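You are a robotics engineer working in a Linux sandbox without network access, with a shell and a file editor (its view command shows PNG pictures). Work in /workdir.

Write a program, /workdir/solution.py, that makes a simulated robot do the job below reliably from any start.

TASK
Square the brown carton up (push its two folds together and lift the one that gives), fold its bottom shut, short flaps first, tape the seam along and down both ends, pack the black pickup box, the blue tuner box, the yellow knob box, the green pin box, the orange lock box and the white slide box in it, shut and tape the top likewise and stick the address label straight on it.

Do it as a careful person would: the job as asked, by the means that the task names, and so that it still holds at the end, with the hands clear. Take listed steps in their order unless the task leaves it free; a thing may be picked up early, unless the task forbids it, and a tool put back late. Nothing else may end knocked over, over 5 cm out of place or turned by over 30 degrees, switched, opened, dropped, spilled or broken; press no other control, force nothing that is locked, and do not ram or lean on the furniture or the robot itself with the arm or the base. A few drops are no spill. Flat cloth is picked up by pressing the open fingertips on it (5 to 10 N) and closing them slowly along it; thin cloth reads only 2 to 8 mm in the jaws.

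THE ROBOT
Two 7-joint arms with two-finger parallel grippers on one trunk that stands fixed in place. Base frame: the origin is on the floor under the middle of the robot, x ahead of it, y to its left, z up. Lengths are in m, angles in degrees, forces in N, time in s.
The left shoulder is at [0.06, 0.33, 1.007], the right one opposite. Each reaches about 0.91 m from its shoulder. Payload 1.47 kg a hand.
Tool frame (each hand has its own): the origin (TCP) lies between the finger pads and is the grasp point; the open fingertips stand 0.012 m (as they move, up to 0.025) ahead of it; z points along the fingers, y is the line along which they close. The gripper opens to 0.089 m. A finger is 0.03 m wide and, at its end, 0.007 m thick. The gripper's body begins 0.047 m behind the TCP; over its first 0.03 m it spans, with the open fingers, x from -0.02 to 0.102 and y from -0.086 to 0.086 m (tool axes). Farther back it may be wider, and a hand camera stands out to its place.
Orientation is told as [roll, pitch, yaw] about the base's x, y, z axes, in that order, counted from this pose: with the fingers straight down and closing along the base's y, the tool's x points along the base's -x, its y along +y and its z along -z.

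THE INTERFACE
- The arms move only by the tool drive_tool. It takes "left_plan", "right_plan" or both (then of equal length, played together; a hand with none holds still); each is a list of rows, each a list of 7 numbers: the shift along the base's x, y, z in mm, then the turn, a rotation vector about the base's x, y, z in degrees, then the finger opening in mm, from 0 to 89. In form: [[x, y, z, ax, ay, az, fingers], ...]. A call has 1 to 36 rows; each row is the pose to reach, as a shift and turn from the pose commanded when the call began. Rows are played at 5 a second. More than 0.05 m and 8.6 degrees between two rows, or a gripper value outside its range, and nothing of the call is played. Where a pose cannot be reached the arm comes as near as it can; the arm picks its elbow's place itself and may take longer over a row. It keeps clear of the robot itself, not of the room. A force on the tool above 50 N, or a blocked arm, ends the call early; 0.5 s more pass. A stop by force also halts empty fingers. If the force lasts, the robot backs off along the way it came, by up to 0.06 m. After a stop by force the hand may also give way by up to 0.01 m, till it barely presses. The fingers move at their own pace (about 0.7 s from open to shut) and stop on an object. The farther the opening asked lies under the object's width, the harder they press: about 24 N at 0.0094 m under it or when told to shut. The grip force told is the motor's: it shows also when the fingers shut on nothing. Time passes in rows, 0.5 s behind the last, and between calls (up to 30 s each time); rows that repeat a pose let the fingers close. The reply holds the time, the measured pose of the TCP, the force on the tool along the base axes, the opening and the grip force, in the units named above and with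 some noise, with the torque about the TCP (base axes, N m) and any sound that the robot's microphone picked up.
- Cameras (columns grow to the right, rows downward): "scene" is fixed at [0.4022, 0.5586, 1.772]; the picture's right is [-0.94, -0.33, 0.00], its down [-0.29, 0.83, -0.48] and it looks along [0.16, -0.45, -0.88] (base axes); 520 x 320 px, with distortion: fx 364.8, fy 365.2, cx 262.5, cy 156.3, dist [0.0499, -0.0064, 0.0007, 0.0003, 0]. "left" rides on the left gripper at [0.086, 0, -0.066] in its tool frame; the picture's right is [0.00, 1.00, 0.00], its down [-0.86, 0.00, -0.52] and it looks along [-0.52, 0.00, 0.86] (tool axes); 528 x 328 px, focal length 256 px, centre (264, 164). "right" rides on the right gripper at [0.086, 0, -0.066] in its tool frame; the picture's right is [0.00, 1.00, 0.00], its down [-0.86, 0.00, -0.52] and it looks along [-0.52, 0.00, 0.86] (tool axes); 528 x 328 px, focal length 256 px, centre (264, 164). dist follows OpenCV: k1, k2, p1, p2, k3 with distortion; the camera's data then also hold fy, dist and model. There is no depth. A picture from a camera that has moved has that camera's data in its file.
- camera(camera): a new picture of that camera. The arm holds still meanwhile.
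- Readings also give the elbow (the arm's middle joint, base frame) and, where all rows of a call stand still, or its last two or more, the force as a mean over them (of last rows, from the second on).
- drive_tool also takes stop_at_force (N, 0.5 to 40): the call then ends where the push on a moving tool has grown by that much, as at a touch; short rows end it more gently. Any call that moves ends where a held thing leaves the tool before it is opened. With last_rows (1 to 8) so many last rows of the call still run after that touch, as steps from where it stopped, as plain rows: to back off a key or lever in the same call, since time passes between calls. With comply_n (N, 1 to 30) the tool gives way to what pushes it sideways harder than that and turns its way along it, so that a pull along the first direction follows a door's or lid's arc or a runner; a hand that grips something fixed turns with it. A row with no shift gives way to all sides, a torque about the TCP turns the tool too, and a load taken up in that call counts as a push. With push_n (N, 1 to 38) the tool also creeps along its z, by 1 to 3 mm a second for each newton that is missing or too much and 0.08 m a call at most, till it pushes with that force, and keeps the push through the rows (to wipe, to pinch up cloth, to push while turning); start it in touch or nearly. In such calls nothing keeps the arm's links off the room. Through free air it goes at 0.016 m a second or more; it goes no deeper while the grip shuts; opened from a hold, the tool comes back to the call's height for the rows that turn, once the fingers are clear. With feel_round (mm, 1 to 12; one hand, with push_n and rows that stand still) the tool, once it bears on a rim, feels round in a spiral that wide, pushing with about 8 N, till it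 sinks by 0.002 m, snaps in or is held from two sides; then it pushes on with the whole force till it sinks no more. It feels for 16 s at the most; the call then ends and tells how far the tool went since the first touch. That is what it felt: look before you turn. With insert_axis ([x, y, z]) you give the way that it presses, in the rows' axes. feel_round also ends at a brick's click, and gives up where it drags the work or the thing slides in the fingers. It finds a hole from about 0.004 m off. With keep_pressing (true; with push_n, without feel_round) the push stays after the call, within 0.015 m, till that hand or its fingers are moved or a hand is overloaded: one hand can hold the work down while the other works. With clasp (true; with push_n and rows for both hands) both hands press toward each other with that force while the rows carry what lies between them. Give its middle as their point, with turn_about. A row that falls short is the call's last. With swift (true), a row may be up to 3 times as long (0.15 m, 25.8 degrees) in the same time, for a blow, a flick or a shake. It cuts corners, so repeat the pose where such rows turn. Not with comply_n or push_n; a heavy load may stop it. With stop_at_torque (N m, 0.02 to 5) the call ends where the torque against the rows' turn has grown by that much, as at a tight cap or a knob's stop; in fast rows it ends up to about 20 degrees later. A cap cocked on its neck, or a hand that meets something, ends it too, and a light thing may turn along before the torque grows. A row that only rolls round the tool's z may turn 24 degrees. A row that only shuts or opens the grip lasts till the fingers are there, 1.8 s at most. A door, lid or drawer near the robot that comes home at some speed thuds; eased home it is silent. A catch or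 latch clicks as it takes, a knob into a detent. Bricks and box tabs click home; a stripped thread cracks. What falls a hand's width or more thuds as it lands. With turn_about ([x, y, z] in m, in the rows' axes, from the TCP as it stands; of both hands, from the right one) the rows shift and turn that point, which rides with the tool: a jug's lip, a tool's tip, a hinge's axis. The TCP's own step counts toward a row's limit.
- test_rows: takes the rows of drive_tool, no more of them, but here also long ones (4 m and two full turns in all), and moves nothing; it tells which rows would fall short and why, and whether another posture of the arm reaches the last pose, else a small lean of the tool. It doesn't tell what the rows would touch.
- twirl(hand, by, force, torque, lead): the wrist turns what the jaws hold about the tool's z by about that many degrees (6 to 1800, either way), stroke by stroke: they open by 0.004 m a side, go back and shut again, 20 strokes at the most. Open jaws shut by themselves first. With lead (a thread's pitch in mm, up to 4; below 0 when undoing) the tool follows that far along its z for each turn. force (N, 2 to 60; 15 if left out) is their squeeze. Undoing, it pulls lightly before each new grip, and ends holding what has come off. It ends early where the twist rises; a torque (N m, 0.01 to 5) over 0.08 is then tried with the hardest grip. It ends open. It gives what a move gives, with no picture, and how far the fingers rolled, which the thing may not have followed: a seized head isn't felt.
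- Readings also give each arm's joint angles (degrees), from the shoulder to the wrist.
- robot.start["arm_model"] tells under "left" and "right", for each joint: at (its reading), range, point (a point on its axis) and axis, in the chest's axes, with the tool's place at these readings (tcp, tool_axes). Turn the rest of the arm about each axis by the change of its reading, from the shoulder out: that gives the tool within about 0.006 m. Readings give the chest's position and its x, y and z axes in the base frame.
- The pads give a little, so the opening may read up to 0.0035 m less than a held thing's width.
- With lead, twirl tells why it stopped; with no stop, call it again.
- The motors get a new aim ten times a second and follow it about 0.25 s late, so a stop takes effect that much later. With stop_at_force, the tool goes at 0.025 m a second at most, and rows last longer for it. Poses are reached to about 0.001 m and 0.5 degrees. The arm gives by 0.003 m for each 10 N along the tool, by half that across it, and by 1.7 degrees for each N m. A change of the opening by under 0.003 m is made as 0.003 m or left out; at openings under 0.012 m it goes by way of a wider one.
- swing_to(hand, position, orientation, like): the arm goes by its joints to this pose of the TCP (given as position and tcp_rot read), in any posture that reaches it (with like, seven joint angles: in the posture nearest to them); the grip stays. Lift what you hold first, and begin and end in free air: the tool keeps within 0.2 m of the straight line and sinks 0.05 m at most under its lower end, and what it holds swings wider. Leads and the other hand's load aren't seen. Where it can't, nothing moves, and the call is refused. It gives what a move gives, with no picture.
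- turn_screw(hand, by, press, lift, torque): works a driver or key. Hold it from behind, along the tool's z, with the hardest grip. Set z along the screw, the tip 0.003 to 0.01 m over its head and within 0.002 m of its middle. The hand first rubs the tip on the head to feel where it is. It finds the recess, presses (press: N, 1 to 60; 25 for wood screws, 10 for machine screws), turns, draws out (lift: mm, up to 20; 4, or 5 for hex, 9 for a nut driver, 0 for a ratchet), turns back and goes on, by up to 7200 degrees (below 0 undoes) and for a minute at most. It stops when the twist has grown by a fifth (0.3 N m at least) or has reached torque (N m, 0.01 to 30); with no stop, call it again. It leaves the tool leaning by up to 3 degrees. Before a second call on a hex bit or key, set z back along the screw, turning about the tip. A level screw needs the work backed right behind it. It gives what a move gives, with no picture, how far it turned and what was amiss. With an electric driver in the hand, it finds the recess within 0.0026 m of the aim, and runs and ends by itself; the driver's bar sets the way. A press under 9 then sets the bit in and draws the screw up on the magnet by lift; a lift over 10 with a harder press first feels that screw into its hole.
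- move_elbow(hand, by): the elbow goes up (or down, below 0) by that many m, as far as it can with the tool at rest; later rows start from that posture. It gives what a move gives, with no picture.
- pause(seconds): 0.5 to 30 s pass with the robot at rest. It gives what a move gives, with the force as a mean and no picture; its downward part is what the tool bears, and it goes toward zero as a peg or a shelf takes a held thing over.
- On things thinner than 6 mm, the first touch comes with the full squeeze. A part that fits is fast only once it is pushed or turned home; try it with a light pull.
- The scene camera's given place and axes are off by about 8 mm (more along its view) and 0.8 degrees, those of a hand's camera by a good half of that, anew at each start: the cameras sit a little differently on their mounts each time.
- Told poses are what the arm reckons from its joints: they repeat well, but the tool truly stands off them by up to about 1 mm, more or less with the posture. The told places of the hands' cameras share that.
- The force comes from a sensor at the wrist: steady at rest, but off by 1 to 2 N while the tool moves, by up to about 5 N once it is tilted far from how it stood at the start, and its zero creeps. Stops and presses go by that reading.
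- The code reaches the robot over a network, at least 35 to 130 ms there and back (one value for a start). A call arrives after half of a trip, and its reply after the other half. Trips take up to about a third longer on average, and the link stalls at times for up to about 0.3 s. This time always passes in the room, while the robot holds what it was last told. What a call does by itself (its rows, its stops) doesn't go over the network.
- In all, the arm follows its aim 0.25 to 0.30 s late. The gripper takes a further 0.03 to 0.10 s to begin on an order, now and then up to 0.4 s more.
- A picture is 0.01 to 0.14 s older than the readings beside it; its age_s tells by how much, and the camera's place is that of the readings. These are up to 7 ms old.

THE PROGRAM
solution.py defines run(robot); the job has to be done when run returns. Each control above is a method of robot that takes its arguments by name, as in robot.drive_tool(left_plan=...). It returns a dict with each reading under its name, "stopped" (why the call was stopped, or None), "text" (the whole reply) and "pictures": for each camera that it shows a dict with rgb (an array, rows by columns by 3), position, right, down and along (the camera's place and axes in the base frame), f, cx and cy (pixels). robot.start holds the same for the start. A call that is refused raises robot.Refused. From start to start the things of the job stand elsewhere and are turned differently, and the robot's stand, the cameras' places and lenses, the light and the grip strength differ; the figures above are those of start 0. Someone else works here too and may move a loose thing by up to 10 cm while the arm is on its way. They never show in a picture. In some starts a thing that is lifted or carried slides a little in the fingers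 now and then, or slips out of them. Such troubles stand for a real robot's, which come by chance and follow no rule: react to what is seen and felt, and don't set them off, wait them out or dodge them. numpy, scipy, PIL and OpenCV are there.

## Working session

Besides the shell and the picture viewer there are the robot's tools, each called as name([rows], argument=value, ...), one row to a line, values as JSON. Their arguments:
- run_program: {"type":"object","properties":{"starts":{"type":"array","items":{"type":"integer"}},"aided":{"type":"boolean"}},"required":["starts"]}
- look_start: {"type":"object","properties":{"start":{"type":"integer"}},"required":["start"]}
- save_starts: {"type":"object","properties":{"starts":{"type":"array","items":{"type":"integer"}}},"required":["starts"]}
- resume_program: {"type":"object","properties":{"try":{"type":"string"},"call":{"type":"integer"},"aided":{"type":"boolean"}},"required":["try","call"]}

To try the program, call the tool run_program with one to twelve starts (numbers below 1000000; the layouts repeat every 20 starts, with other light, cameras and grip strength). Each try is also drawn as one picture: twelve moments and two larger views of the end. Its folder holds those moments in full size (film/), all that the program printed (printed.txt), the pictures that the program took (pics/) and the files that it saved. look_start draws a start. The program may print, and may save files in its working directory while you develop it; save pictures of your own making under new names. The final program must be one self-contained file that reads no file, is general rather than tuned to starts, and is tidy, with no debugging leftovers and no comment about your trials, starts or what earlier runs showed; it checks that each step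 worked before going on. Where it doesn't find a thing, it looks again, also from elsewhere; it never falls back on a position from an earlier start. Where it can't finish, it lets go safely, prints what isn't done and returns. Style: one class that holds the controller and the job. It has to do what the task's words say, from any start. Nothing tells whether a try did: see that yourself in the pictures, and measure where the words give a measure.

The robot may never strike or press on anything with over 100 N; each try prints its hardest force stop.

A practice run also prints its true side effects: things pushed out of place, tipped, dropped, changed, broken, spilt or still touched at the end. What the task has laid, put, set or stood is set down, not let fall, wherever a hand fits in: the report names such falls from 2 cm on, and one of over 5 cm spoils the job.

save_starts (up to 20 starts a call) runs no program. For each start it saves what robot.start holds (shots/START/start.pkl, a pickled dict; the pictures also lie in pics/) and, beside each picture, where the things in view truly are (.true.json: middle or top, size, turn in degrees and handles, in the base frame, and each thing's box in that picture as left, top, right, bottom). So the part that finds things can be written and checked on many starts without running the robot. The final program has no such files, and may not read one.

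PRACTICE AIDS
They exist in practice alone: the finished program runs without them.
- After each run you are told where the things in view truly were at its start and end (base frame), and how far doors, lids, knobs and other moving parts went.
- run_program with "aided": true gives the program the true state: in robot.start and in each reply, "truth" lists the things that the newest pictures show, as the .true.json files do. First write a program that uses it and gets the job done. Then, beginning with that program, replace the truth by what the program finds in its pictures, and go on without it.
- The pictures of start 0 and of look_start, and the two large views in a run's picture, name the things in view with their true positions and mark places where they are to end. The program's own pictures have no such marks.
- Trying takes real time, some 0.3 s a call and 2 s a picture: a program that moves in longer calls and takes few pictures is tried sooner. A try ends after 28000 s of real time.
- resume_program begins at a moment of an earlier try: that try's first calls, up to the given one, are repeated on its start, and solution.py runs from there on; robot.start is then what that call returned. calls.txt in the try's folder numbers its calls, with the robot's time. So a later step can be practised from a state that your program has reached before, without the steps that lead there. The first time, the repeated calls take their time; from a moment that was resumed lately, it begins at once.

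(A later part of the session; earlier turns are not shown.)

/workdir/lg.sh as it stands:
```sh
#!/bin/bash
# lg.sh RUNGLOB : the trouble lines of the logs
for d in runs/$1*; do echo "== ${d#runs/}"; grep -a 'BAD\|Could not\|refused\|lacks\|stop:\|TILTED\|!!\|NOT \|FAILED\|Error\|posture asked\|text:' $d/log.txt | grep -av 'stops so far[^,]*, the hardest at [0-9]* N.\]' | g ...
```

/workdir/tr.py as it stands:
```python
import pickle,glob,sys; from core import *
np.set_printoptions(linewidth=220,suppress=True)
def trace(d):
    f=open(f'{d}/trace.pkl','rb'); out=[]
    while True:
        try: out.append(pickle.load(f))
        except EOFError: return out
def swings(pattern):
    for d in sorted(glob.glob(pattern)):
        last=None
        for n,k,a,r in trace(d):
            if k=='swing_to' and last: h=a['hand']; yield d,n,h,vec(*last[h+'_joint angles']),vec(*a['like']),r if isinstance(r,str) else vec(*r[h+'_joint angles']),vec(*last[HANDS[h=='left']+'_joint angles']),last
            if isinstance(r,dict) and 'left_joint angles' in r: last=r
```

run_program(starts=[100,103,105,109,108,114,116,112], aided=true)

```text
start 100: the program ran to its end; ended at 2087 s after 1337 calls; force stops 0; side effects: none; picture: runs/102_start100/film.png
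truly, at the start (base frame, m): brown carton middle [0.517, -0.08, 0.852], turned -62.0 degrees; black pickup box middle [0.469, 0.255, 0.866], turned -174.0 degrees; brown carton inside top [0.482, -0.099, 0.923], turned -62.0 degrees; blue tuner box middle [0.467, 0.383, 0.865], turned -179.0 degrees; yellow knob box middle [0.62, 0.334, 0.863], turned 26.0 degrees; green pin box middle [0.602, 0.229, 0.861], turned -17.0 degrees; orange lock box middle [0.621, 0.158, 0.863], turned -105.0 degrees; white slide box middle [0.532, 0.122, 0.865], turned 39.0 degrees; address label middle [0.72, 0.039, 0.932], turned -90.0 degrees; brown carton left bottom flap middle [0.432, -0.086, 0.858], turned to 0.0 degrees (shut 90.0, open 0.0); brown carton front bottom flap middle [0.445, -0.119, 0.852], turned to 0.0 degrees (shut 90.0, open 0.0); brown carton left wall middle [0.5, -0.049, 0.858], turned to 2.0 degrees (shut 90.0, open 0.0); brown carton back bottom flap middle [0.511, -0.242, 0.861], turned to 0.0 degrees (shut 90.0, open 0.0); brown carton back wall middle [0.583, -0.204, 0.861], turned to 178.0 degrees (shut 90.0, open 0.0); brown carton left top flap middle [0.568, -0.013, 0.858], turned to 0.0 degrees (shut 90.0, open 0.0); brown carton front top flap middle [0.588, -0.042, 0.852], turned to 0.0 degrees (shut 90.0, open 0.0)
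truly, at the end (base frame, m): brown carton middle [0.589, -0.118, 0.897], turned -64.0 degrees; address label middle [0.501, -0.166, 0.945], turned -154.0 degrees
truly, parts that move: brown carton left bottom flap turns from 90 (shut) to 0 (open) degrees: 0 at the start, 0 to 145.2 on the way, 89.7 at the end; brown carton front bottom flap turns from 90 (shut) to 0 (open) degrees: 0 at the start, 0 to 90.3 on the way, 90 at the end; brown carton left wall turns from 90 (shut) to 0 (open) degrees: 2 at the start, 2 to 135 on the way, 88.6 at the end; brown carton back bottom flap turns from 90 (shut) to 0 (open) degrees: 0 at the start, -2 to 90.3 on the way, 90 at the end; brown carton back wall turns from 90 (shut) to 0 (open) degrees: 178 at the start, 45 to 178 on the way, 91.4 at the end; brown carton left top flap turns from 90 (shut) to 0 (open) degrees: 0 at the start, -36.5 to 144.7 on the way, 89.9 at the end; brown carton front top flap turns from 90 (shut) to 0 (open) degrees: 0 at the start, -81.6 to 90.3 on the way, 90.2 at the end; brown carton back top flap turns from 90 (shut) to 0 (open) degrees: 0 at the start, -75.9 to 90.3 on the way, 90.2 at the end
finished mishaps 4 call 1337 t=2087 real 1679 cpu 214

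start 103: the program ran to its end; ended at 1970 s after 1268 calls; force stops 0; side effects: none; picture: runs/102_start103/film.png
truly, at the start (base frame, m): brown carton middle [0.573, -0.103, 0.852], turned -73.0 degrees; black pickup box middle [0.506, 0.133, 0.866], turned -26.0 degrees; brown carton inside top [0.535, -0.115, 0.923], turned -73.0 degrees; blue tuner box middle [0.513, 0.279, 0.865], turned -96.0 degrees; yellow knob box middle [0.618, 0.22, 0.863], turned -74.0 degrees; green pin box middle [0.674, 0.351, 0.861], turned -4.0 degrees; orange lock box middle [0.674, 0.124, 0.863], turned -60.0 degrees; white slide box middle [0.59, 0.092, 0.865], turned -104.0 degrees; address label middle [0.77, 0.039, 0.932], turned -90.0 degrees; brown carton left bottom flap middle [0.488, -0.092, 0.858], turned to 0.0 degrees (shut 90.0, open 0.0); brown carton front bottom flap middle [0.495, -0.127, 0.852], turned to 0.0 degrees (shut 90.0, open 0.0); brown carton left wall middle [0.563, -0.069, 0.858], turned to 2.0 degrees (shut 90.0, open 0.0); brown carton back bottom flap middle [0.535, -0.261, 0.861], turned to 0.0 degrees (shut 90.0, open 0.0); brown carton back wall middle [0.613, -0.237, 0.861], turned to 178.0 degrees (shut 90.0, open 0.0); brown carton left top flap middle [0.637, -0.047, 0.858], turned to 0.0 degrees (shut 90.0, open 0.0); brown carton front top flap middle [0.651, -0.079, 0.852], turned to 0.0 degrees (shut 90.0, open 0.0)
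truly, at the end (base frame, m): brown carton middle [0.628, -0.111, 0.897], turned -62.0 degrees; address label middle [0.54, -0.16, 0.945], turned -152.0 degrees
truly, parts that move: brown carton left bottom flap turns from 90 (shut) to 0 (open) degrees: 0 at the start, 0 to 146.3 on the way, 89.7 at the end; brown carton front bottom flap turns from 90 (shut) to 0 (open) degrees: 0 at the start, 0 to 90.4 on the way, 90 at the end; brown carton left wall turns from 90 (shut) to 0 (open) degrees: 2 at the start, 2 to 135 on the way, 88.3 at the end; brown carton back bottom flap turns from 90 (shut) to 0 (open) degrees: 0 at the start, -2.1 to 90.4 on the way, 90 at the end; brown carton back wall turns from 90 (shut) to 0 (open) degrees: 178 at the start, 45 to 178 on the way, 91.7 at the end; brown carton left top flap turns from 90 (shut) to 0 (open) degrees: 0 at the start, -37.4 to 144.3 on the way, 89.9 at the end; brown carton front top flap turns from 90 (shut) to 0 (open) degrees: 0 at the start, -79.1 to 90.3 on the way, 90.2 at the end; brown carton back top flap turns from 90 (shut) to 0 (open) degrees: 0 at the start, -76.4 to 90.3 on the way, 90.2 at the end
finished mishaps 0 call 1268 t=1970 real 1588 cpu 210

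start 105: the program ran to its end; ended at 811 s after 506 calls; force stops 0; side effects: none; picture: runs/102_start105/film.png
truly, at the start (base frame, m): brown carton middle [0.655, -0.18, 0.852], turned -87.0 degrees; black pickup box middle [0.542, 0.05, 0.866], turned 59.0 degrees; brown carton inside top [0.616, -0.182, 0.923], turned -87.0 degrees; blue tuner box middle [0.637, 0.062, 0.865], turned -174.0 degrees; yellow knob box middle [0.587, 0.297, 0.863], turned -94.0 degrees; green pin box middle [0.573, 0.145, 0.861], turned -95.0 degrees; orange lock box middle [0.731, 0.108, 0.863], turned -165.0 degrees; white slide box middle [0.682, 0.241, 0.865], turned -88.0 degrees; address label middle [0.82, -0.061, 0.932], turned -90.0 degrees; brown carton left bottom flap middle [0.576, -0.149, 0.858], turned to 0.0 degrees (shut 90.0, open 0.0); brown carton front bottom flap middle [0.574, -0.184, 0.852], turned to 0.0 degrees (shut 90.0, open 0.0); brown carton back bottom flap middle [0.582, -0.324, 0.861], turned to 0.0 degrees (shut 90.0, open 0.0); brown carton right bottom flap middle [0.588, -0.359, 0.854], turned to -0.0 degrees (shut 90.0, open 0.0); brown carton left wall middle [0.653, -0.145, 0.858], turned to 2.0 degrees (shut 90.0, open 0.0)
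truly, at the end (base frame, m): brown carton middle [0.537, -0.29, 0.897], turned 123.0 degrees; black pickup box middle [0.542, 0.05, 0.866], turned 59.0 degrees; brown carton inside top [0.597, -0.251, 0.858], turned 123.0 degrees; blue tuner box middle [0.637, 0.062, 0.865], turned -174.0 degrees; yellow knob box middle [0.587, 0.297, 0.863], turned -94.0 degrees; green pin box middle [0.573, 0.145, 0.861], turned -95.0 degrees; orange lock box middle [0.731, 0.108, 0.863], turned -165.0 degrees; white slide box middle [0.682, 0.241, 0.865], turned -88.0 degrees; address label middle [0.82, -0.061, 0.932], turned -90.0 degrees; brown carton right top flap middle [0.538, -0.161, 0.975], turned to -0.0 degrees (shut 90.0, open 0.0); brown carton front top flap middle [0.538, -0.29, 0.979], turned to 0.5 degrees (shut 90.0, open 0.0); brown carton back top flap middle [0.657, -0.21, 0.979], turned to 0.0 degrees (shut 90.0, open 0.0); brown carton left top flap middle [0.656, -0.34, 0.975], turned to -0.4 degrees (shut 90.0, open 0.0); brown carton right wall middle [0.538, -0.161, 0.897], turned to 89.2 degrees (shut 90.0, open 0.0); brown carton back wall middle [0.657, -0.21, 0.897], turned to 90.8 degrees (shut 90.0, open 0.0); brown carton left wall middle [0.656, -0.339, 0.897], turned to 89.2 degrees (shut 90.0, open 0.0)
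truly, parts that move: brown carton left bottom flap turns from 90 (shut) to 0 (open) degrees: 0 at the start, 0 to 149.7 on the way, 90 at the end; brown carton front bottom flap turns from 90 (shut) to 0 (open) degrees: 0 at the start, 0 to 90.4 on the way, 90.3 at the end; brown carton back bottom flap turns from 90 (shut) to 0 (open) degrees: 0 at the start, -2.2 to 90.4 on the way, 90.2 at the end; brown carton right bottom flap turns from 90 (shut) to 0 (open) degrees: -0 at the start, -0 to 154.6 on the way, 90.8 at the end; brown carton left wall turns from 90 (shut) to 0 (open) degrees: 2 at the start, 2 to 135 on the way, 89.2 at the end; brown carton back wall turns from 90 (shut) to 0 (open) degrees: 178 at the start, 45 to 178 on the way, 90.8 at the end; brown carton left top flap turns from 90 (shut) to 0 (open) degrees: 0 at the start, -0.4 to 0 on the way, -0.4 at the end; brown carton front top flap turns from 90 (shut) to 0 (open) degrees: 0 at the start, -0.8 to 1.2 on the way, 0.5 at the end
FAILED RuntimeError('the arms cannot reach the work') mishaps 0 call 506 t=810 real 672 cpu 105

start 109: the program ran to its end; ended at 682 s after 438 calls; force stops 0; side effects: none; picture: runs/102_start109/film.png
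truly, at the start (base frame, m): brown carton middle [0.618, -0.158, 0.852], turned -90.0 degrees; black pickup box middle [0.546, 0.061, 0.866], turned -93.0 degrees; brown carton inside top [0.578, -0.158, 0.923], turned -90.0 degrees; blue tuner box middle [0.625, 0.209, 0.865], turned -146.0 degrees; yellow knob box middle [0.64, 0.074, 0.863], turned 94.0 degrees; green pin box middle [0.737, 0.097, 0.861], turned -69.0 degrees; orange lock box middle [0.737, -0.005, 0.863], turned 79.0 degrees; white slide box middle [0.744, 0.24, 0.865], turned 62.0 degrees; address label middle [0.82, -0.061, 0.932], turned -90.0 degrees; brown carton back bottom flap middle [0.535, -0.297, 0.861], turned to 0.0 degrees (shut 90.0, open 0.0); brown carton front bottom flap middle [0.537, -0.157, 0.852], turned to 0.0 degrees (shut 90.0, open 0.0); brown carton left bottom flap middle [0.541, -0.122, 0.858], turned to 0.0 degrees (shut 90.0, open 0.0); brown carton back wall middle [0.617, -0.298, 0.861], turned to 178.0 degrees (shut 90.0, open 0.0); brown carton left wall middle [0.618, -0.123, 0.858], turned to 2.0 degrees (shut 90.0, open 0.0); brown carton back top flap middle [0.698, -0.298, 0.861], turned to 0.0 degrees (shut 90.0, open 0.0); brown carton front top flap middle [0.699, -0.159, 0.852], turned to 0.0 degrees (shut 90.0, open 0.0)
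truly, at the end (base frame, m): brown carton middle [0.535, -0.288, 0.9], turned 123.0 degrees; black pickup box middle [0.546, 0.061, 0.866], turned -93.0 degrees; brown carton inside top [0.595, -0.249, 0.859], turned 123.0 degrees; blue tuner box middle [0.625, 0.209, 0.865], turned -146.0 degrees; yellow knob box middle [0.64, 0.074, 0.863], turned 94.0 degrees; green pin box middle [0.737, 0.097, 0.861], turned -69.0 degrees; orange lock box middle [0.737, -0.005, 0.863], turned 79.0 degrees; white slide box middle [0.744, 0.24, 0.865], turned 62.0 degrees; address label middle [0.82, -0.061, 0.932], turned -90.0 degrees; brown carton right top flap middle [0.54, -0.159, 0.976], turned to -0.0 degrees (shut 90.0, open 0.0); brown carton front top flap middle [0.537, -0.286, 0.982], turned to 1.2 degrees (shut 90.0, open 0.0); brown carton back top flap middle [0.658, -0.211, 0.979], turned to 1.1 degrees (shut 90.0, open 0.0); brown carton left top flap middle [0.656, -0.339, 0.976], turned to -0.3 degrees (shut 90.0, open 0.0); brown carton right wall middle [0.539, -0.159, 0.899], turned to 90.5 degrees (shut 90.0, open 0.0); brown carton back wall middle [0.657, -0.211, 0.897], turned to 89.5 degrees (shut 90.0, open 0.0); brown carton left wall middle [0.654, -0.339, 0.899], turned to 90.5 degrees (shut 90.0, open 0.0)
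truly, parts that move: brown carton back bottom flap turns from 90 (shut) to 0 (open) degrees: 0 at the start, -2.6 to 88.9 on the way, 88.8 at the end; brown carton front bottom flap turns from 90 (shut) to 0 (open) degrees: 0 at the start, 0 to 88.8 on the way, 88.8 at the end; brown carton left bottom flap turns from 90 (shut) to 0 (open) degrees: 0 at the start, 0 to 140.8 on the way, 89.6 at the end; brown carton back wall turns from 90 (shut) to 0 (open) degrees: 178 at the start, 45 to 178 on the way, 89.5 at the end; brown carton left wall turns from 90 (shut) to 0 (open) degrees: 2 at the start, 2 to 135 on the way, 90.5 at the end; brown carton back top flap turns from 90 (shut) to 0 (open) degrees: 0 at the start, -1.9 to 1.1 on the way, 1.1 at the end; brown carton front top flap turns from 90 (shut) to 0 (open) degrees: 0 at the start, -0.5 to 1.2 on the way, 1.2 at the end; brown carton left top flap turns from 90 (shut) to 0 (open) degrees: 0 at the start, -0.4 to 0 on the way, -0.3 at the end
FAILED RuntimeError('the arms cannot reach the work') mishaps 0 call 438 t=682 real 593 cpu 95

start 108: the simulator could not run this start; take another

start 114: the program ran to its end; ended at 2280 s after 1595 calls; force stops 0; side effects: none; picture: runs/102_start114/film.png
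truly, at the start (base frame, m): brown carton middle [0.464, -0.237, 0.852], turned -79.0 degrees; black pickup box middle [0.36, -0.028, 0.866], turned -79.0 degrees; brown carton inside top [0.425, -0.245, 0.923], turned -79.0 degrees; blue tuner box middle [0.362, 0.112, 0.865], turned -70.0 degrees; yellow knob box middle [0.375, 0.217, 0.863], turned 93.0 degrees; green pin box middle [0.451, 0.009, 0.861], turned 152.0 degrees; orange lock box middle [0.543, 0.042, 0.863], turned -96.0 degrees; white slide box middle [0.478, 0.148, 0.865], turned 162.0 degrees; address label middle [0.62, -0.111, 0.932], turned -90.0 degrees; brown carton left bottom flap middle [0.381, -0.217, 0.858], turned to 0.0 degrees (shut 90.0, open 0.0); brown carton front bottom flap middle [0.384, -0.252, 0.852], turned to 0.0 degrees (shut 90.0, open 0.0); brown carton left wall middle [0.457, -0.203, 0.858], turned to 2.0 degrees (shut 90.0, open 0.0); brown carton left top flap middle [0.533, -0.188, 0.858], turned to 0.0 degrees (shut 90.0, open 0.0); brown carton back bottom flap middle [0.41, -0.39, 0.861], turned to 0.0 degrees (shut 90.0, open 0.0); brown carton front top flap middle [0.544, -0.222, 0.852], turned to 0.0 degrees (shut 90.0, open 0.0); brown carton back wall middle [0.49, -0.375, 0.861], turned to 178.0 degrees (shut 90.0, open 0.0)
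truly, at the end (base frame, m): brown carton middle [0.523, -0.28, 0.897], turned -74.0 degrees; address label middle [0.426, -0.312, 0.948], turned -165.0 degrees; brown carton right top flap middle [0.473, -0.369, 0.941], turned to 89.8 degrees (shut 90.0, open 0.0); brown carton back top flap middle [0.42, -0.311, 0.945], turned to 90.2 degrees (shut 90.0, open 0.0); brown carton back wall middle [0.385, -0.321, 0.901], turned to 91.2 degrees (shut 90.0, open 0.0); brown carton right wall middle [0.482, -0.403, 0.899], turned to 88.8 degrees (shut 90.0, open 0.0); brown carton front top flap middle [0.489, -0.289, 0.944], turned to 89.5 degrees (shut 90.0, open 0.0); brown carton left top flap middle [0.436, -0.231, 0.941], turned to 89.8 degrees (shut 90.0, open 0.0); red tape gun middle [0.509, -0.58, 0.879], turned -3.0 degrees; brown carton left wall middle [0.425, -0.197, 0.899], turned to 88.8 degrees (shut 90.0, open 0.0)
truly, parts that move: brown carton left bottom flap turns from 90 (shut) to 0 (open) degrees: 0 at the start, 0 to 141.5 on the way, 89.6 at the end; brown carton front bottom flap turns from 90 (shut) to 0 (open) degrees: 0 at the start, 0 to 88.2 on the way, 88 at the end; brown carton left wall turns from 90 (shut) to 0 (open) degrees: 2 at the start, 2 to 135 on the way, 88.8 at the end; brown carton left top flap turns from 90 (shut) to 0 (open) degrees: 0 at the start, -0.2 to 147.1 on the way, 89.8 at the end; brown carton back bottom flap turns from 90 (shut) to 0 (open) degrees: 0 at the start, -2.1 to 88.4 on the way, 88.4 at the end; brown carton front top flap turns from 90 (shut) to 0 (open) degrees: 0 at the start, -86.3 to 90.2 on the way, 89.5 at the end; brown carton back wall turns from 90 (shut) to 0 (open) degrees: 178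 at the start, 45 to 178 on the way, 91.2 at the end; brown carton back top flap turns from 90 (shut) to 0 (open) degrees: 0 at the start, -73 to 90.3 on the way, 90.2 at the end
finished mishaps 7 call 1595 t=2280 real 2733 cpu 252

start 116: the program ran to its end; ended at 1708 s after 1106 calls; force stops 0; side effects: none; picture: runs/102_start116/film.png
truly, at the start (base frame, m): brown carton middle [0.472, -0.083, 0.852], turned -88.0 degrees; black pickup box middle [0.396, 0.118, 0.866], turned 175.0 degrees; brown carton inside top [0.432, -0.085, 0.923], turned -88.0 degrees; blue tuner box middle [0.406, 0.261, 0.865], turned -121.0 degrees; yellow knob box middle [0.486, 0.154, 0.863], turned 68.0 degrees; green pin box middle [0.518, 0.287, 0.861], turned -5.0 degrees; orange lock box middle [0.586, 0.069, 0.863], turned -110.0 degrees; white slide box middle [0.603, 0.203, 0.865], turned -82.0 degrees; address label middle [0.67, -0.011, 0.932], turned -90.0 degrees; brown carton left bottom flap middle [0.393, -0.051, 0.858], turned to 0.0 degrees (shut 90.0, open 0.0); brown carton front bottom flap middle [0.391, -0.087, 0.852], turned to 0.0 degrees (shut 90.0, open 0.0); brown carton left wall middle [0.47, -0.048, 0.858], turned to 2.0 degrees (shut 90.0, open 0.0); brown carton back bottom flap middle [0.397, -0.226, 0.861], turned to 0.0 degrees (shut 90.0, open 0.0); brown carton back wall middle [0.478, -0.223, 0.861], turned to 178.0 degrees (shut 90.0, open 0.0); brown carton left top flap middle [0.548, -0.045, 0.858], turned to 0.0 degrees (shut 90.0, open 0.0); brown carton front top flap middle [0.553, -0.079, 0.852], turned to 0.0 degrees (shut 90.0, open 0.0)
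truly, at the end (base frame, m): brown carton middle [0.556, -0.171, 0.897], turned -68.0 degrees; address label middle [0.462, -0.212, 0.945], turned -158.0 degrees; brown carton right top flap middle [0.515, -0.265, 0.939], turned to 89.8 degrees (shut 90.0, open 0.0); brown carton back top flap middle [0.456, -0.213, 0.943], turned to 90.1 degrees (shut 90.0, open 0.0); brown carton back wall middle [0.423, -0.226, 0.897], turned to 90.8 degrees (shut 90.0, open 0.0); brown carton right wall middle [0.528, -0.298, 0.897], turned to 89.2 degrees (shut 90.0, open 0.0); red tape gun middle [0.565, -0.439, 0.879], turned 9.0 degrees
truly, parts that move: brown carton left bottom flap turns from 90 (shut) to 0 (open) degrees: 0 at the start, 0 to 153.4 on the way, 89.7 at the end; brown carton front bottom flap turns from 90 (shut) to 0 (open) degrees: 0 at the start, 0 to 90.4 on the way, 90 at the end; brown carton left wall turns from 90 (shut) to 0 (open) degrees: 2 at the start, 2 to 135 on the way, 89.2 at the end; brown carton back bottom flap turns from 90 (shut) to 0 (open) degrees: 0 at the start, -2.1 to 90.4 on the way, 90 at the end; brown carton back wall turns from 90 (shut) to 0 (open) degrees: 178 at the start, 45 to 178 on the way, 90.8 at the end; brown carton left top flap turns from 90 (shut) to 0 (open) degrees: 0 at the start, -0.2 to 145.2 on the way, 89.8 at the end; brown carton front top flap turns from 90 (shut) to 0 (open) degrees: 0 at the start, -80.7 to 90.3 on the way, 90.1 at the end; brown carton back top flap turns from 90 (shut) to 0 (open) degrees: 0 at the start, -75.3 to 90.3 on the way, 90.1 at the end
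finished mishaps 0 call 1106 t=1708 real 1938 cpu 169

start 112: the program ran to its end; ended at 1828 s after 1181 calls; force stops 0; side effects: none; picture: runs/102_start112/film.png
truly, at the start (base frame, m): brown carton middle [0.594, -0.297, 0.852], turned -81.0 degrees; black pickup box middle [0.519, -0.087, 0.866], turned -98.0 degrees; brown carton inside top [0.555, -0.303, 0.923], turned -81.0 degrees; blue tuner box middle [0.498, 0.041, 0.865], turned -21.0 degrees; yellow knob box middle [0.597, -0.107, 0.863], turned -86.0 degrees; green pin box middle [0.649, 0.091, 0.861], turned -54.0 degrees; orange lock box middle [0.688, -0.062, 0.863], turned -18.0 degrees; white slide box middle [0.612, 0.007, 0.865], turned 7.0 degrees; address label middle [0.77, -0.161, 0.932], turned -90.0 degrees; brown carton left bottom flap middle [0.512, -0.274, 0.858], turned to 0.0 degrees (shut 90.0, open 0.0); brown carton front bottom flap middle [0.513, -0.31, 0.852], turned to 0.0 degrees (shut 90.0, open 0.0); brown carton back bottom flap middle [0.534, -0.448, 0.861], turned to 0.0 degrees (shut 90.0, open 0.0); brown carton left wall middle [0.589, -0.263, 0.858], turned to 2.0 degrees (shut 90.0, open 0.0); brown carton back wall middle [0.615, -0.436, 0.861], turned to 178.0 degrees (shut 90.0, open 0.0); brown carton left top flap middle [0.665, -0.251, 0.858], turned to 0.0 degrees (shut 90.0, open 0.0); brown carton front top flap middle [0.674, -0.285, 0.852], turned to 0.0 degrees (shut 90.0, open 0.0)
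truly, at the end (base frame, m): brown carton middle [0.629, -0.258, 0.897], turned -62.0 degrees; address label middle [0.54, -0.305, 0.945], turned 26.0 degrees; brown carton back top flap middle [0.533, -0.309, 0.943], turned to 90.1 degrees (shut 90.0, open 0.0); brown carton back wall middle [0.502, -0.325, 0.897], turned to 90.1 degrees (shut 90.0, open 0.0); brown carton left top flap middle [0.532, -0.229, 0.939], turned to 89.8 degrees (shut 90.0, open 0.0)
truly, parts that move: brown carton left bottom flap turns from 90 (shut) to 0 (open) degrees: 0 at the start, 0 to 142.1 on the way, 89.7 at the end; brown carton front bottom flap turns from 90 (shut) to 0 (open) degrees: 0 at the start, 0 to 90.4 on the way, 90 at the end; brown carton back bottom flap turns from 90 (shut) to 0 (open) degrees: 0 at the start, -2.3 to 90.4 on the way, 90 at the end; brown carton left wall turns from 90 (shut) to 0 (open) degrees: 2 at the start, 2 to 135 on the way, 89.9 at the end; brown carton back wall turns from 90 (shut) to 0 (open) degrees: 178 at the start, 45 to 178 on the way, 90.1 at the end; brown carton left top flap turns from 90 (shut) to 0 (open) degrees: 0 at the start, -1.3 to 143.2 on the way, 89.8 at the end; brown carton front top flap turns from 90 (shut) to 0 (open) degrees: 0 at the start, -77.8 to 90.3 on the way, 90.1 at the end; brown carton back top flap turns from 90 (shut) to 0 (open) degrees: 0 at the start, -77.4 to 90.3 on the way, 90.1 at the end
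finished mishaps 1 call 1181 t=1828 real 1506 cpu 177
```

```bash
cd /workdir; ls runs/102_start108 | head; tail -5 runs/102_start108/log.txt | cut -c1-200; N=22 ./lg.sh 102; for s in 100 103; do grep -a -A7 "TEST" runs/102_start$s/log.txt | grep -av "look:" | cut -c1-170; done
```

```text
log.txt
look001.pkl
look002.pkl
look003.pkl
look004.pkl
look005.pkl
look006.pkl
look007.pkl
look008.pkl
look009.pkl
   look: [(25, 50, -90), (25, 50, -90)] cost 0.7 L 0.4 R 0.3 gap 256
#1111 t=1821  d107 label [0.92 0.8 ] err [-1.   0.6  1. ] 0.6 at [ 0.535 -0.213] -58
   label at [  2. -31.   0.] 0.9612648439670579
#1111 t=1821 STEP 30 smooth the label
   smooth_label: [(0, 1)] cost 0.7 L 0.1 R 0.6 gap 467
== 102_start100
   stop: stopped in row 3 (right hand): the held thing left the tool; the commanded pose is now the measured one {} [0.0, 69.6]
#590 t=946 TILTED black pickup box 7
#590 t=946  d48 is_at black False BAD [ 0.53  0.48 14.44  2.25] err [-0.6  2.7  0. ] -0.2 at [ 0.484 -0.123] 25
Could not pack the black box: the black box is not at its place
   text: ['left hand out of reach, approached as far as the arm can: row 4 (row 4: the arm is stretched; short by 0.007 m and 0.0 degrees)']
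#611 t=970 TILTED black pickup box 7
#611 t=970 BAD d50 box black [0.42 0.56] err [ 2.1 -4.2 -6. ] 0.5 at [ 0.487 -0.13 ] 25
#658 t=1055 TILTED blue tuner box 7
   stop: stopped in row 7 (right hand): the held thing left the tool; the commanded pose is now the measured one {'right': (11.05, 42.1)} [40.0, 0.0]
   !! a thing slipped out of the fingers q [24.0, 5.0, 17.0, 121.0, 22.0, 28.0, -41.0] [-4.0, -8.0, -4.0, 141.0, 71.0, 16.0, -39.0] gap 220 balls 20,10
Could not tape the top from one end: a thing slipped out of the fingers
   stop: stopped in row 10 (right hand): the held thing left the tool; the commanded pose is now the measured one {'right': (11.05, 42.1)} [40.4, 0.0]
   !! a thing slipped out of the fingers q [18.0, 4.0, 23.0, 122.0, 22.0, 27.0, -41.0] [-32.0, -13.0, 23.0, 139.0, 65.0, 24.0, -6.0] gap 218 balls 20,10
Could not tape the top from one end: a thing slipped out of the fingers
== 102_start103
   stop: stopped in row 3 (right hand): the held thing left the tool; the commanded pose is now the measured one {} [0.0, 70.8]
   posture asked [-14. -34.  56. 147.  40. -31. -76.] got [-23. -44.  56. 150.  16. -27. -49.]
#601 t=956 TILTED black pickup box 7
#642 t=1024 TILTED blue tuner box 7
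== 102_start105
   stop: stopped in row 3 (right hand): the held thing left the tool; the commanded pose is now the measured one {} [0.0, 67.9]
   posture asked [ -7.  39.  36.  16. -21. 117.  65.] got [-10.  31.  22.  31.  -7. 109.  63.]
   posture asked [ -8.  37.  34.  19. -19. 116.  66.] got [-13.  33.  37.  28. -18. 112.  67.]
   posture asked [108.   3. -57. 144.   8. -56. -92.] got [-60. -69.  73. 140. -24. -67.  -6.]
   posture asked [ 90.  37. -46. 134.   5. -70. -66.] got [  12.   38.   46.  133.    6.  -74. -118.]
    raise RuntimeError('the arms cannot reach the work')
RuntimeError: the arms cannot reach the work
#506 t=810 FAILED RuntimeError('the arms cannot reach the work')
== 102_start108
   posture asked [ 55. -60.  -8. 140.  61. -14. -65.] got [ 54. -60.  -9. 142.  50. -13. -55.]
#538 t=886 TILTED black pickup box 8
#575 t=953 TILTED blue tuner box 7
Could not pack the white box: the box is not between the fingers
== 102_start109
#58 t=63 BAD d1 carton [0.53 1.  ] [ 619 -227  -88    2   -4   -1    1    5    1    0] err [ 2  1  3  0 -4  0  1  5] 
    raise RuntimeError('the arms cannot reach the work')
RuntimeError: the arms cannot reach the work
#438 t=682 FAILED RuntimeError('the arms cannot reach the work')
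== 102_start112
   posture asked [111.  18. -51. 131.  20. -50. -89.] got [  35.   15.   35.  128.   29.  -57. -116.]
#522 t=827 TILTED black pickup box 7
#549 t=873 TILTED blue tuner box 8
   stop: stopped in row 7 (right hand): the held thing left the tool; the commanded pose is now the measured one {'right': (11.05, 42.1)} [39.300000000000004, 0.0]
   !! a thing slipped out of the fingers q [26.0, 33.0, 30.0, 86.0, -19.0, 35.0, 2.0] [-16.0, 17.0, -18.0, 110.0, 64.0, 38.0, -45.0] gap 244 balls 12,4
Could not tape the top from one end: a thing slipped out of the fingers
== 102_start114
   stop: stopped in row 3 (right hand): the held thing left the tool; the commanded pose is now the measured one {} [0.0, 69.6]
   travel lacks 5 mm
   stop: stopped in row 12 (right hand): the held thing left the tool; the commanded pose is now the measured one {'right': (11.0, 42.0)} [39.6, 0.0]
   !! a thing slipped out of the fingers q [-8.0, 14.0, 64.0, 106.0, -6.0, 39.0, -13.0] [-0.0, -28.0, -24.0, 147.0, 31.0, 25.0, 39.0] gap 200 balls 20,10
Could not put the tape gun back: a thing slipped out of the fingers
   stop: stopped in row 13 (left hand): the held thing left the tool; the commanded pose is now the measured one {} [49.6, 50.4]
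   stop: stopped in row 3 (left hand): the held thing left the tool; the commanded pose is now the measured one {} [49.6, 49.2]
#576 t=885 TILTED black pickup box 8
#598 t=916 BAD d50 there False [0.34 0.42] true off [-6 -1  0 -1 -2  0 -3  4]
Could not pack the blue box: the way to its place is not free
#614 t=951 TILTED blue tuner box 22
#614 t=951 BAD d51 box blue [0.14 0.18] NONE 
#627 t=968 TILTED blue tuner box 21
#627 t=968 BAD d52 box blue [0.24 0.08] NONE 
#635 t=979 TILTED blue tuner box 43
#635 t=979 BAD d53 box blue [0.21 0.32] NONE 
#641 t=988 TILTED blue tuner box 31
#641 t=988 BAD d54 box blue [0.17 0.23] NONE 
   refused right [ 56. -59.  -7. 140.  97. -43. -94.] it found no way there; nothing moved
   refused right [ 32. -54.   1. 119.  82. -18. -73.] it found no way there; nothing moved
   refused right [ 43. -55.  -5. 124. 101. -35. -89.] it found no way there; nothing moved
   refused right [ 33. -45.  -2.  98.  95. -32. -78.] it found no way there; nothing moved
== 102_start116
   posture asked [ 56. -60.  -8. 140.  61. -14. -65.] got [ 55. -60.  -9. 142.  51. -13. -56.]
#506 t=800 TILTED black pickup box 8
#548 t=876 TILTED blue tuner box 8
#474 t=744 TEST lean left 45
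   bend_flaps: [(25, 1), (25, -1)] cost 0.8 L 0.3 R 0.5 gap 163
#484 t=758  d39 there True [0.41 0.43] true off [ 0  1  0  0 -2  1 -1  0]
#500 t=789  d40 carton [0.55 1.  ] [ 517 -144  -64   92   22    2    3   -1    0    1] err [ 0 -2  0  0  0  0  2 -1] 
#500 t=789 STEP 13 spread its flaps
   bend_flaps: [(28, 1), (35, -1)] cost 1.8 L 0.4 R 1.1 gap 34
#514 t=808  d41 there True [0.51 0.51] true off [ 0  2  0  0  0  0 -2  1]
--
#784 t=1269 TEST lean left 95
   bend_flaps: [(25, 1), (25, -1)] cost 0.8 L 0.4 R 0.4 gap 141
#793 t=1278  d73 there True [0.53 0.53] true off [0 1 0 0 1 1 2 0]
#795 t=1284 RECOVER
#807 t=1298  d74 carton [0.56 1.  ] [ 520 -141  -65   92    2    2  -49  -47    0    1] err [ 1 -2  0  0  0  0 -2 -4] 
#807 t=1298 STEP 20 fold the short top flaps
   fold_short_flaps: [(30, 0, -1), (21, 0, 1)] cost 1.1 L 0.7 R 0.4 gap 115
#493 t=770 TEST lean right 45
   bend_flaps: [(25, -1), (25, -1)] cost 1.9 L 0.5 R 1.3 gap 163
#503 t=784  d41 there True [0.36 0.36] true off [-1 -1  0  0  0  1  0  2]
#517 t=811  d42 carton [ 0.41 14.    0.41  0.4 ] [ 565 -160  -60   92    2   22    0   -2    0    1] err [ 1  1  0  0  0  0 -1 -2] 
#517 t=811 STEP 13 spread its flaps
   bend_flaps: [(28, 1), (25, -1)] cost 1.3 L 0.6 R 0.4 gap 33
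#529 t=832  d43 there True [0.38 0.37] true off [-1 -1  0  0  0  0  1  2]
--
#812 t=1302 TEST lean right 70
   bend_flaps: [(25, 1), (25, -1)] cost 4.3 L 0.5 R 3.8 gap 147
#821 t=1311  d79 there True [0.48 0.48] true off [-1 -1  0  0  1  0  1  2]
#835 t=1337  d80 carton [0.5 1. ] [ 566 -160  -61   92    2   36  -46  -44    0    1] err [ 1  2  0  0  0  0 -1  0] 
#835 t=1337 STEP 20 fold the short top flaps
   fold_short_flaps: [(21, 0, 1), (21, 0, 1)] cost 0.9 L 0.6 R 0.4 gap 104
#848 t=1354  d81 there True [0.48 0.48] true off [-1 -2  0  0  0  0  1  0]
```

```bash
cd /workdir; grep -a -n "" runs/102_start114/log.txt | awk -F'[ :]' '{print}' | sed -n '/STEP 15/,/STEP 16/p' | grep -av "look: " | cut -c1-190 | head -60; python - <<'E'
from tr import *
T=trace('runs/102_start108')
for n,k,a,r in T[-6:]: print(n,k,{q:(np.round(v[-1],1) if q.endswith('plan') else v) for q,v in a.items()},r['clock'],r['left_ft_force'],r['right_ft_force'])
E
ls -la --time-style=full-iso runs/102_start*/log.txt
```

```text
134:#576 t=885 STEP 15 pack the blue box
136:#588 t=899  d48 box blue [0.66 0.66] err [-0.9 -0.1  0. ] -0.8 at [0.361 0.112] -71
137:   carry: [(1, 20)] cost 0.5 L 0.0 R 0.5 gap 87
138:#592 t=904  d49 is_at blue True [0.62 0.78 0.17 0.24] err [-0.9 -0.1  0. ] -0.8 at [0.361 0.112] -71
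139:#598 t=916 BAD d50 there False [0.34 0.42] true off [-6 -1  0 -1 -2  0 -3  4]
140:Could not pack the blue box: the way to its place is not free
141:#599 t=923 RECOVER
143:#614 t=951 TILTED blue tuner box 22
144:#614 t=951 BAD d51 box blue [0.14 0.18] NONE 
145:#614 t=951  d51 carton [0.47 1.  ] [ 447 -304  -72   91   -1    0  -52  -37    0    1] err [-2  0  1  0 -1  0 -2  4] resid 6
147:#627 t=968 TILTED blue tuner box 21
148:#627 t=968 BAD d52 box blue [0.24 0.08] NONE 
150:#635 t=979 TILTED blue tuner box 43
151:#635 t=979 BAD d53 box blue [0.21 0.32] NONE 
153:#641 t=988 TILTED blue tuner box 31
154:#641 t=988 BAD d54 box blue [0.17 0.23] NONE 
155:   survey_pictures: [0, 0] cost 1.6 L 0.8 R 0.8 gap 58
156:   survey_pictures: [0, 0] cost 1.6 L 0.9 R 0.6 gap 95
157:   survey_pictures: [0, 0] cost 1.7 L 0.6 R 1.1 gap 233
158:   refused right [ 56. -59.  -7. 140.  97. -43. -94.] it found no way there; nothing moved
159:   refused right [ 32. -54.   1. 119.  82. -18. -73.] it found no way there; nothing moved
160:   refused right [ 43. -55.  -5. 124. 101. -35. -89.] it found no way there; nothing moved
161:   survey_pictures: [0, 0] cost 1.6 L 0.5 R 1.0 gap 233
162:   refused right [ 33. -45.  -2.  98.  95. -32. -78.] it found no way there; nothing moved
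163:   refused right [  41.  -44.   -8.  110.   86.  -23. -100.] it found no way there; nothing moved
164:   refused right [ 58. -36. -31. 128. 103. -52. -65.] it found no way there; nothing moved
165:   survey_pictures: [0, 0] cost 1.7 L 0.6 R 1.1 gap 239
166:   survey_pictures: [0, 0] cost 1.3 L 0.7 R 0.7 gap 520
167:   refused right [  46.  -48.  -31.  122.   89.   -3. -112.] it found no way there; nothing moved
168:   refused right [  53.  -40.  -43.  100.   70.   15. -111.] it found no way there; nothing moved
169:   refused right [  83.  -31.  -42.   59.   87.  -17. -146.] it found no way there; nothing moved
170:   survey_pictures: [0, 0] cost 0.8 L 0.3 R 0.5 gap 520
171:   travel lacks 20 mm
172:   refused right [  85.  -30.  -43.   57.   87.  -18. -147.] it found no way there; nothing moved
173:   travel lacks 20 mm
174:   refused right [  83.  -31.  -42.   59.   87.  -17. -146.] it found no way there; nothing moved
175:   travel lacks 20 mm
176:   refused right [  83.  -31.  -42.   59.   87.  -17. -146.] it found no way there; nothing moved
177:   survey_pictures: [0, 0] cost 0.8 L 0.2 R 0.6 gap 520
178:   travel lacks 20 mm
179:   refused right [  65.  -21.  -45.   66.   82.    8. -141.] it found no way there; nothing moved
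180:   refused right [ 109.  -28.  -22.   50.   59.  -17. -153.] it found no way there; nothing moved
181:   survey_pictures: [0, 0] cost 1.3 L 0.4 R 0.9 gap 520
182:#753 t=1110 TILTED blue tuner box 25
183:#753 t=1110 BAD d55 box blue [0.22 0.14] NONE 
184:Could not pack the blue box: the blue box is nowhere to be seen
185:#753 t=1110 RECOVER
187:#762 t=1136  d56 carton [0.43 1.  ] [ 448 -304  -72   91   -2   -2  -53  -45    0    1] err [-2 -1  0  0 -1 -2 -3 -3] resid 6
189:#771 t=1146 TILTED blue tuner box 19
190:#771 t=1146 BAD d57 box blue [0.16 0.17] NONE 
192:#781 t=1157 TILTED blue tuner box 43
193:#781 t=1157 BAD d58 box blue [0.18 0.21] NONE 
195:#788 t=1167 TILTED blue tuner box 30
196:#788 t=1167 BAD d59 box blue [0.17 0.25] NONE 
197:   survey_pictures: [0, 0] cost 1.6 L 0.8 R 0.7 gap 58
198:   survey_pictures: [0, 0] cost 1.5 L 0.8 R 0.7 gap 95
199:   survey_pictures: [0, 0] cost 2.2 L 0.8 R 1.3 gap 239
200:   refused right [  45.  -57.   -5.  138.  109.  -39. -107.] it found no way there; nothing moved
201:   refused right [ 18. -55.   2. 119.  87. -13. -77.] it found no way there; nothing moved
202:   refused right [ 28. -54.  -2. 124. 109. -27. -98.] it found no way there; nothing moved
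1106 swing_to {'hand': 'left', 'position': [0.45552252707233637, -0.05112247932710329, 1.149427491107053], 'orientation': [42.372014751486, 17.488749080377474, -146.10228888166796], 'like': [26.592358892722473, -16.39224861811593, 16.803220862481794, 123.77632414846141, -0.33831134921729245, 26.960414965650614, 72.0]} 1818.9 [-0.1, 0.6, -1.4] [0.5, 0.0, 0.5]
1107 swing_to {'hand': 'right', 'position': [0.4637548951235165, -0.34646466652072483, 1.1494271474843425], 'orientation': [42.371886222678576, 17.488384559837943, -34.67464136872681], 'like': [40.77191718276595, -30.211194829508315, -51.586177215830844, 115.1242921431164, 21.88085848088579, 78.2325796446886, -150.0]} 1819.8 [0.0, 0.5, -1.4] [0.4, -0.2, 0.1]
1108 drive_tool {'left_plan': array([-0.2,  0.1,  0.5, -0.1,  0.1,  0.1,  0. ]), 'right_plan': array([ 0.3, -0.2, -0.8, -0.1,  0.1, -0. ,  0. ])} 1821.3 [0.1, 0.1, -1.4] [0.2, -0.2, 0.4]
-rw-r--r-- 1 agent agent 20865 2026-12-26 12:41:31.010877344 +0000 runs/102_start100/log.txt
-rw-r--r-- 1 agent agent 19280 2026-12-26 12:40:00.974227159 +0000 runs/102_start103/log.txt
-rw-r--r-- 1 agent agent  9743 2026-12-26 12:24:43.760533418 +0000 runs/102_start105/log.txt
-rw-r--r-- 1 agent agent 17937 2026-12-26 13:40:15.288750054 +0000 runs/102_start108/log.txt
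-rw-r--r-- 1 agent agent  8548 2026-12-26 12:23:06.079593050 +0000 runs/102_start109/log.txt
-rw-r--r-- 1 agent agent 18834 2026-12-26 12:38:18.272572357 +0000 runs/102_start112/log.txt
-rw-r--r-- 1 agent agent 28724 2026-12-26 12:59:06.660632038 +0000 runs/102_start114/log.txt
-rw-r--r-- 1 agent agent 17550 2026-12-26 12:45:31.152941163 +0000 runs/102_start116/log.txtTraceback (most recent call last):
  File "<stdin>", line 3, in <module>
KeyError: 'clock'
```

```bash
cd /workdir; ls -l --time-style=+%H:%M runs/102_start108/snap*.pkl | awk '{printf "%s=%s ", substr($7,length($7)-5,2),$6}'; echo; sed -n '/STEP 19/,/STEP 20/p' runs/102_start108/log.txt | grep -av "look: " | cut -c1-170 | head -30; for s in 109 114; do echo == $s; sed -n '/STEP 3 /,/STEP 7 /p' runs/102_start$s/log.txt | grep -a "carton \[\|flaps\|rips" | cut -c1-200; done
```

```text
00=12:13 01=12:15 02=12:17 03=12:18 04=12:18 05=12:19 06=12:19 07=12:20 08=12:20 09=12:21 10=12:22 11=12:22 12=12:23 13=12:24 14=12:24 15=12:25 16=12:25 17=12:26 18=12:27 19=12:28 20=12:30 21=12:30 22=12:31 23=12:32 24=12:33 25=12:33 26=12:34 27=12:35 28=12:36 29=12:36 30=13:40 
#717 t=1194 STEP 19 pack the white box
#729 t=1209  d69 box white [0.74 0.55] err [-0.5 -0.1  0. ] 0.6 at [0.676 0.19 ] 36
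   white: direct 179.3, relay 1.1 left
   carry: [(1, 1, 20, 18)] cost 0.7 L 0.6 R 0.1 gap 409
#740 t=1227  d70 is_at white True [ 0.71  0.76  0.66 -0.52] err [-0.5 -0.1  0. ] 0.6 at [0.676 0.19 ] 36
   width 20.5
Could not pack the white box: the box is not between the fingers
#743 t=1235 RECOVER
#753 t=1248  d71 box white [0.77 0.46] err [-2.6  0.6  0. ] 0.0 at [0.643 0.262] 22
#753 t=1248  d71 carton [0.56 1.  ] [ 557 -194  -59   90    2   -1  -47  -43    0    1] err [-1  2  0  0  2 -1  0 -1] 
#768 t=1269  d72 box white [0.84 0.59] err [-1.   0.8  0. ] 0.3 at [0.645 0.262] 22
   white: direct 163.7, relay 1.3 left
   carry: [(1, 1, 20, 18)] cost 0.6 L 0.5 R 0.1 gap 427
#779 t=1287  d73 is_at white True [ 0.69  0.77  0.89 -0.53] err [-1.   0.8  0. ] 0.3 at [0.645 0.262] 22
#787 t=1303  d74 is_at white True [0.48 0.75 0.17 0.33] err [-1.4 -0.4  0. ] -0.7 at [0.531 0.074] 22
   carry: [(1, 20)] cost 0.9 L 0.1 R 0.8 gap 335
#796 t=1316  d75 is_at white True [0.69 0.72 1.7  0.63] err [-1.4 -0.4  0. ] -0.7 at [0.531 0.074] 22
#802 t=1327  d76 there True [0.5  0.52] true off [ 1 -2  0  0 -2  1  0  1]
#807 t=1342  d77 is_at white True [0.72 0.63 1.49 0.87] err [-1.  -0.1  1. ] -0.1 at [ 0.595 -0.171] -59
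#807 t=1342 STEP 20 fold the short top flaps
== 109
#135 t=224 STEP 3 fold the short bottom flaps
   fold_short_flaps: [(30, 0, 1), (0, 12, 1)] cost 1.6 L 0.5 R 0.7 gap 28
#156 t=262  d8 carton [0.57 1.  ] [ 601 -191  -55   92   83   89    1   -4    0    0] err [ 0  1  0  0 -2  0  0 -3] 
#156 t=262 STEP 4 fold the long bottom flaps
   bend_flaps: [(30, 1), (35, -1)] cost 1.0 L 0.5 R 0.2 gap 33
#181 t=298  d10 carton [0.63 1.  ] [ 602 -189  -54   90   85   89   47   48    0    0] err [ 1  2  0  0 -2  0 -1  1] 
[123,18 d10 4N*] [123,42 d11 5N*] rips 2
[75,64 d1 7N*] [52,64 d1 7N*] [30,64 d1 7N*] [7,64 d1 8N*] [-15,64 d1 8N*] rips 5
   flaps push [0.1 0.2 0.1]
#253 t=404  d19 carton [0.55 1.  ] [ 602 -191  -54   90   90   90   90   90    0    0] err [ 1  1  1 -1  0  0  1  1] 
== 114
#169 t=257 STEP 3 fold the short bottom flaps
   fold_short_flaps: [(21, 0, 1), (21, 0, 1)] cost 1.3 L 0.4 R 0.7 gap 48
#195 t=302  d10 carton [0.57 1.  ] [ 449 -248  -72   91   88   89    2   -5    0    0] err [-1  0  0  1  3  0  1 -4] 
#195 t=302 STEP 4 fold the long bottom flaps
   bend_flaps: [(40, 1), (25, -1)] cost 1.7 L 0.6 R 0.5 gap 25
#219 t=336  d12 carton [0.63 1.  ] [ 450 -248  -71   88   85   88   46   47    0    0] err [ 0  0  0  0 -2 -1 -2  1] 
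[123,18 d12 5N*] [123,42 d12 4N*] rips 2
[75,64 d1 8N*] [52,64 d1 7N*] [30,64 d1 8N*] [7,64 d1 8N*] [-15,64 d1 7N*] rips 5
   flaps push [ 0.2  0.2 -0.2]
#287 t=437  d21 carton [0.57 1.  ] [ 450 -246  -70   89   90   90   90   90    0    0] err [0 1 0 0 0 0 2 2] 
```

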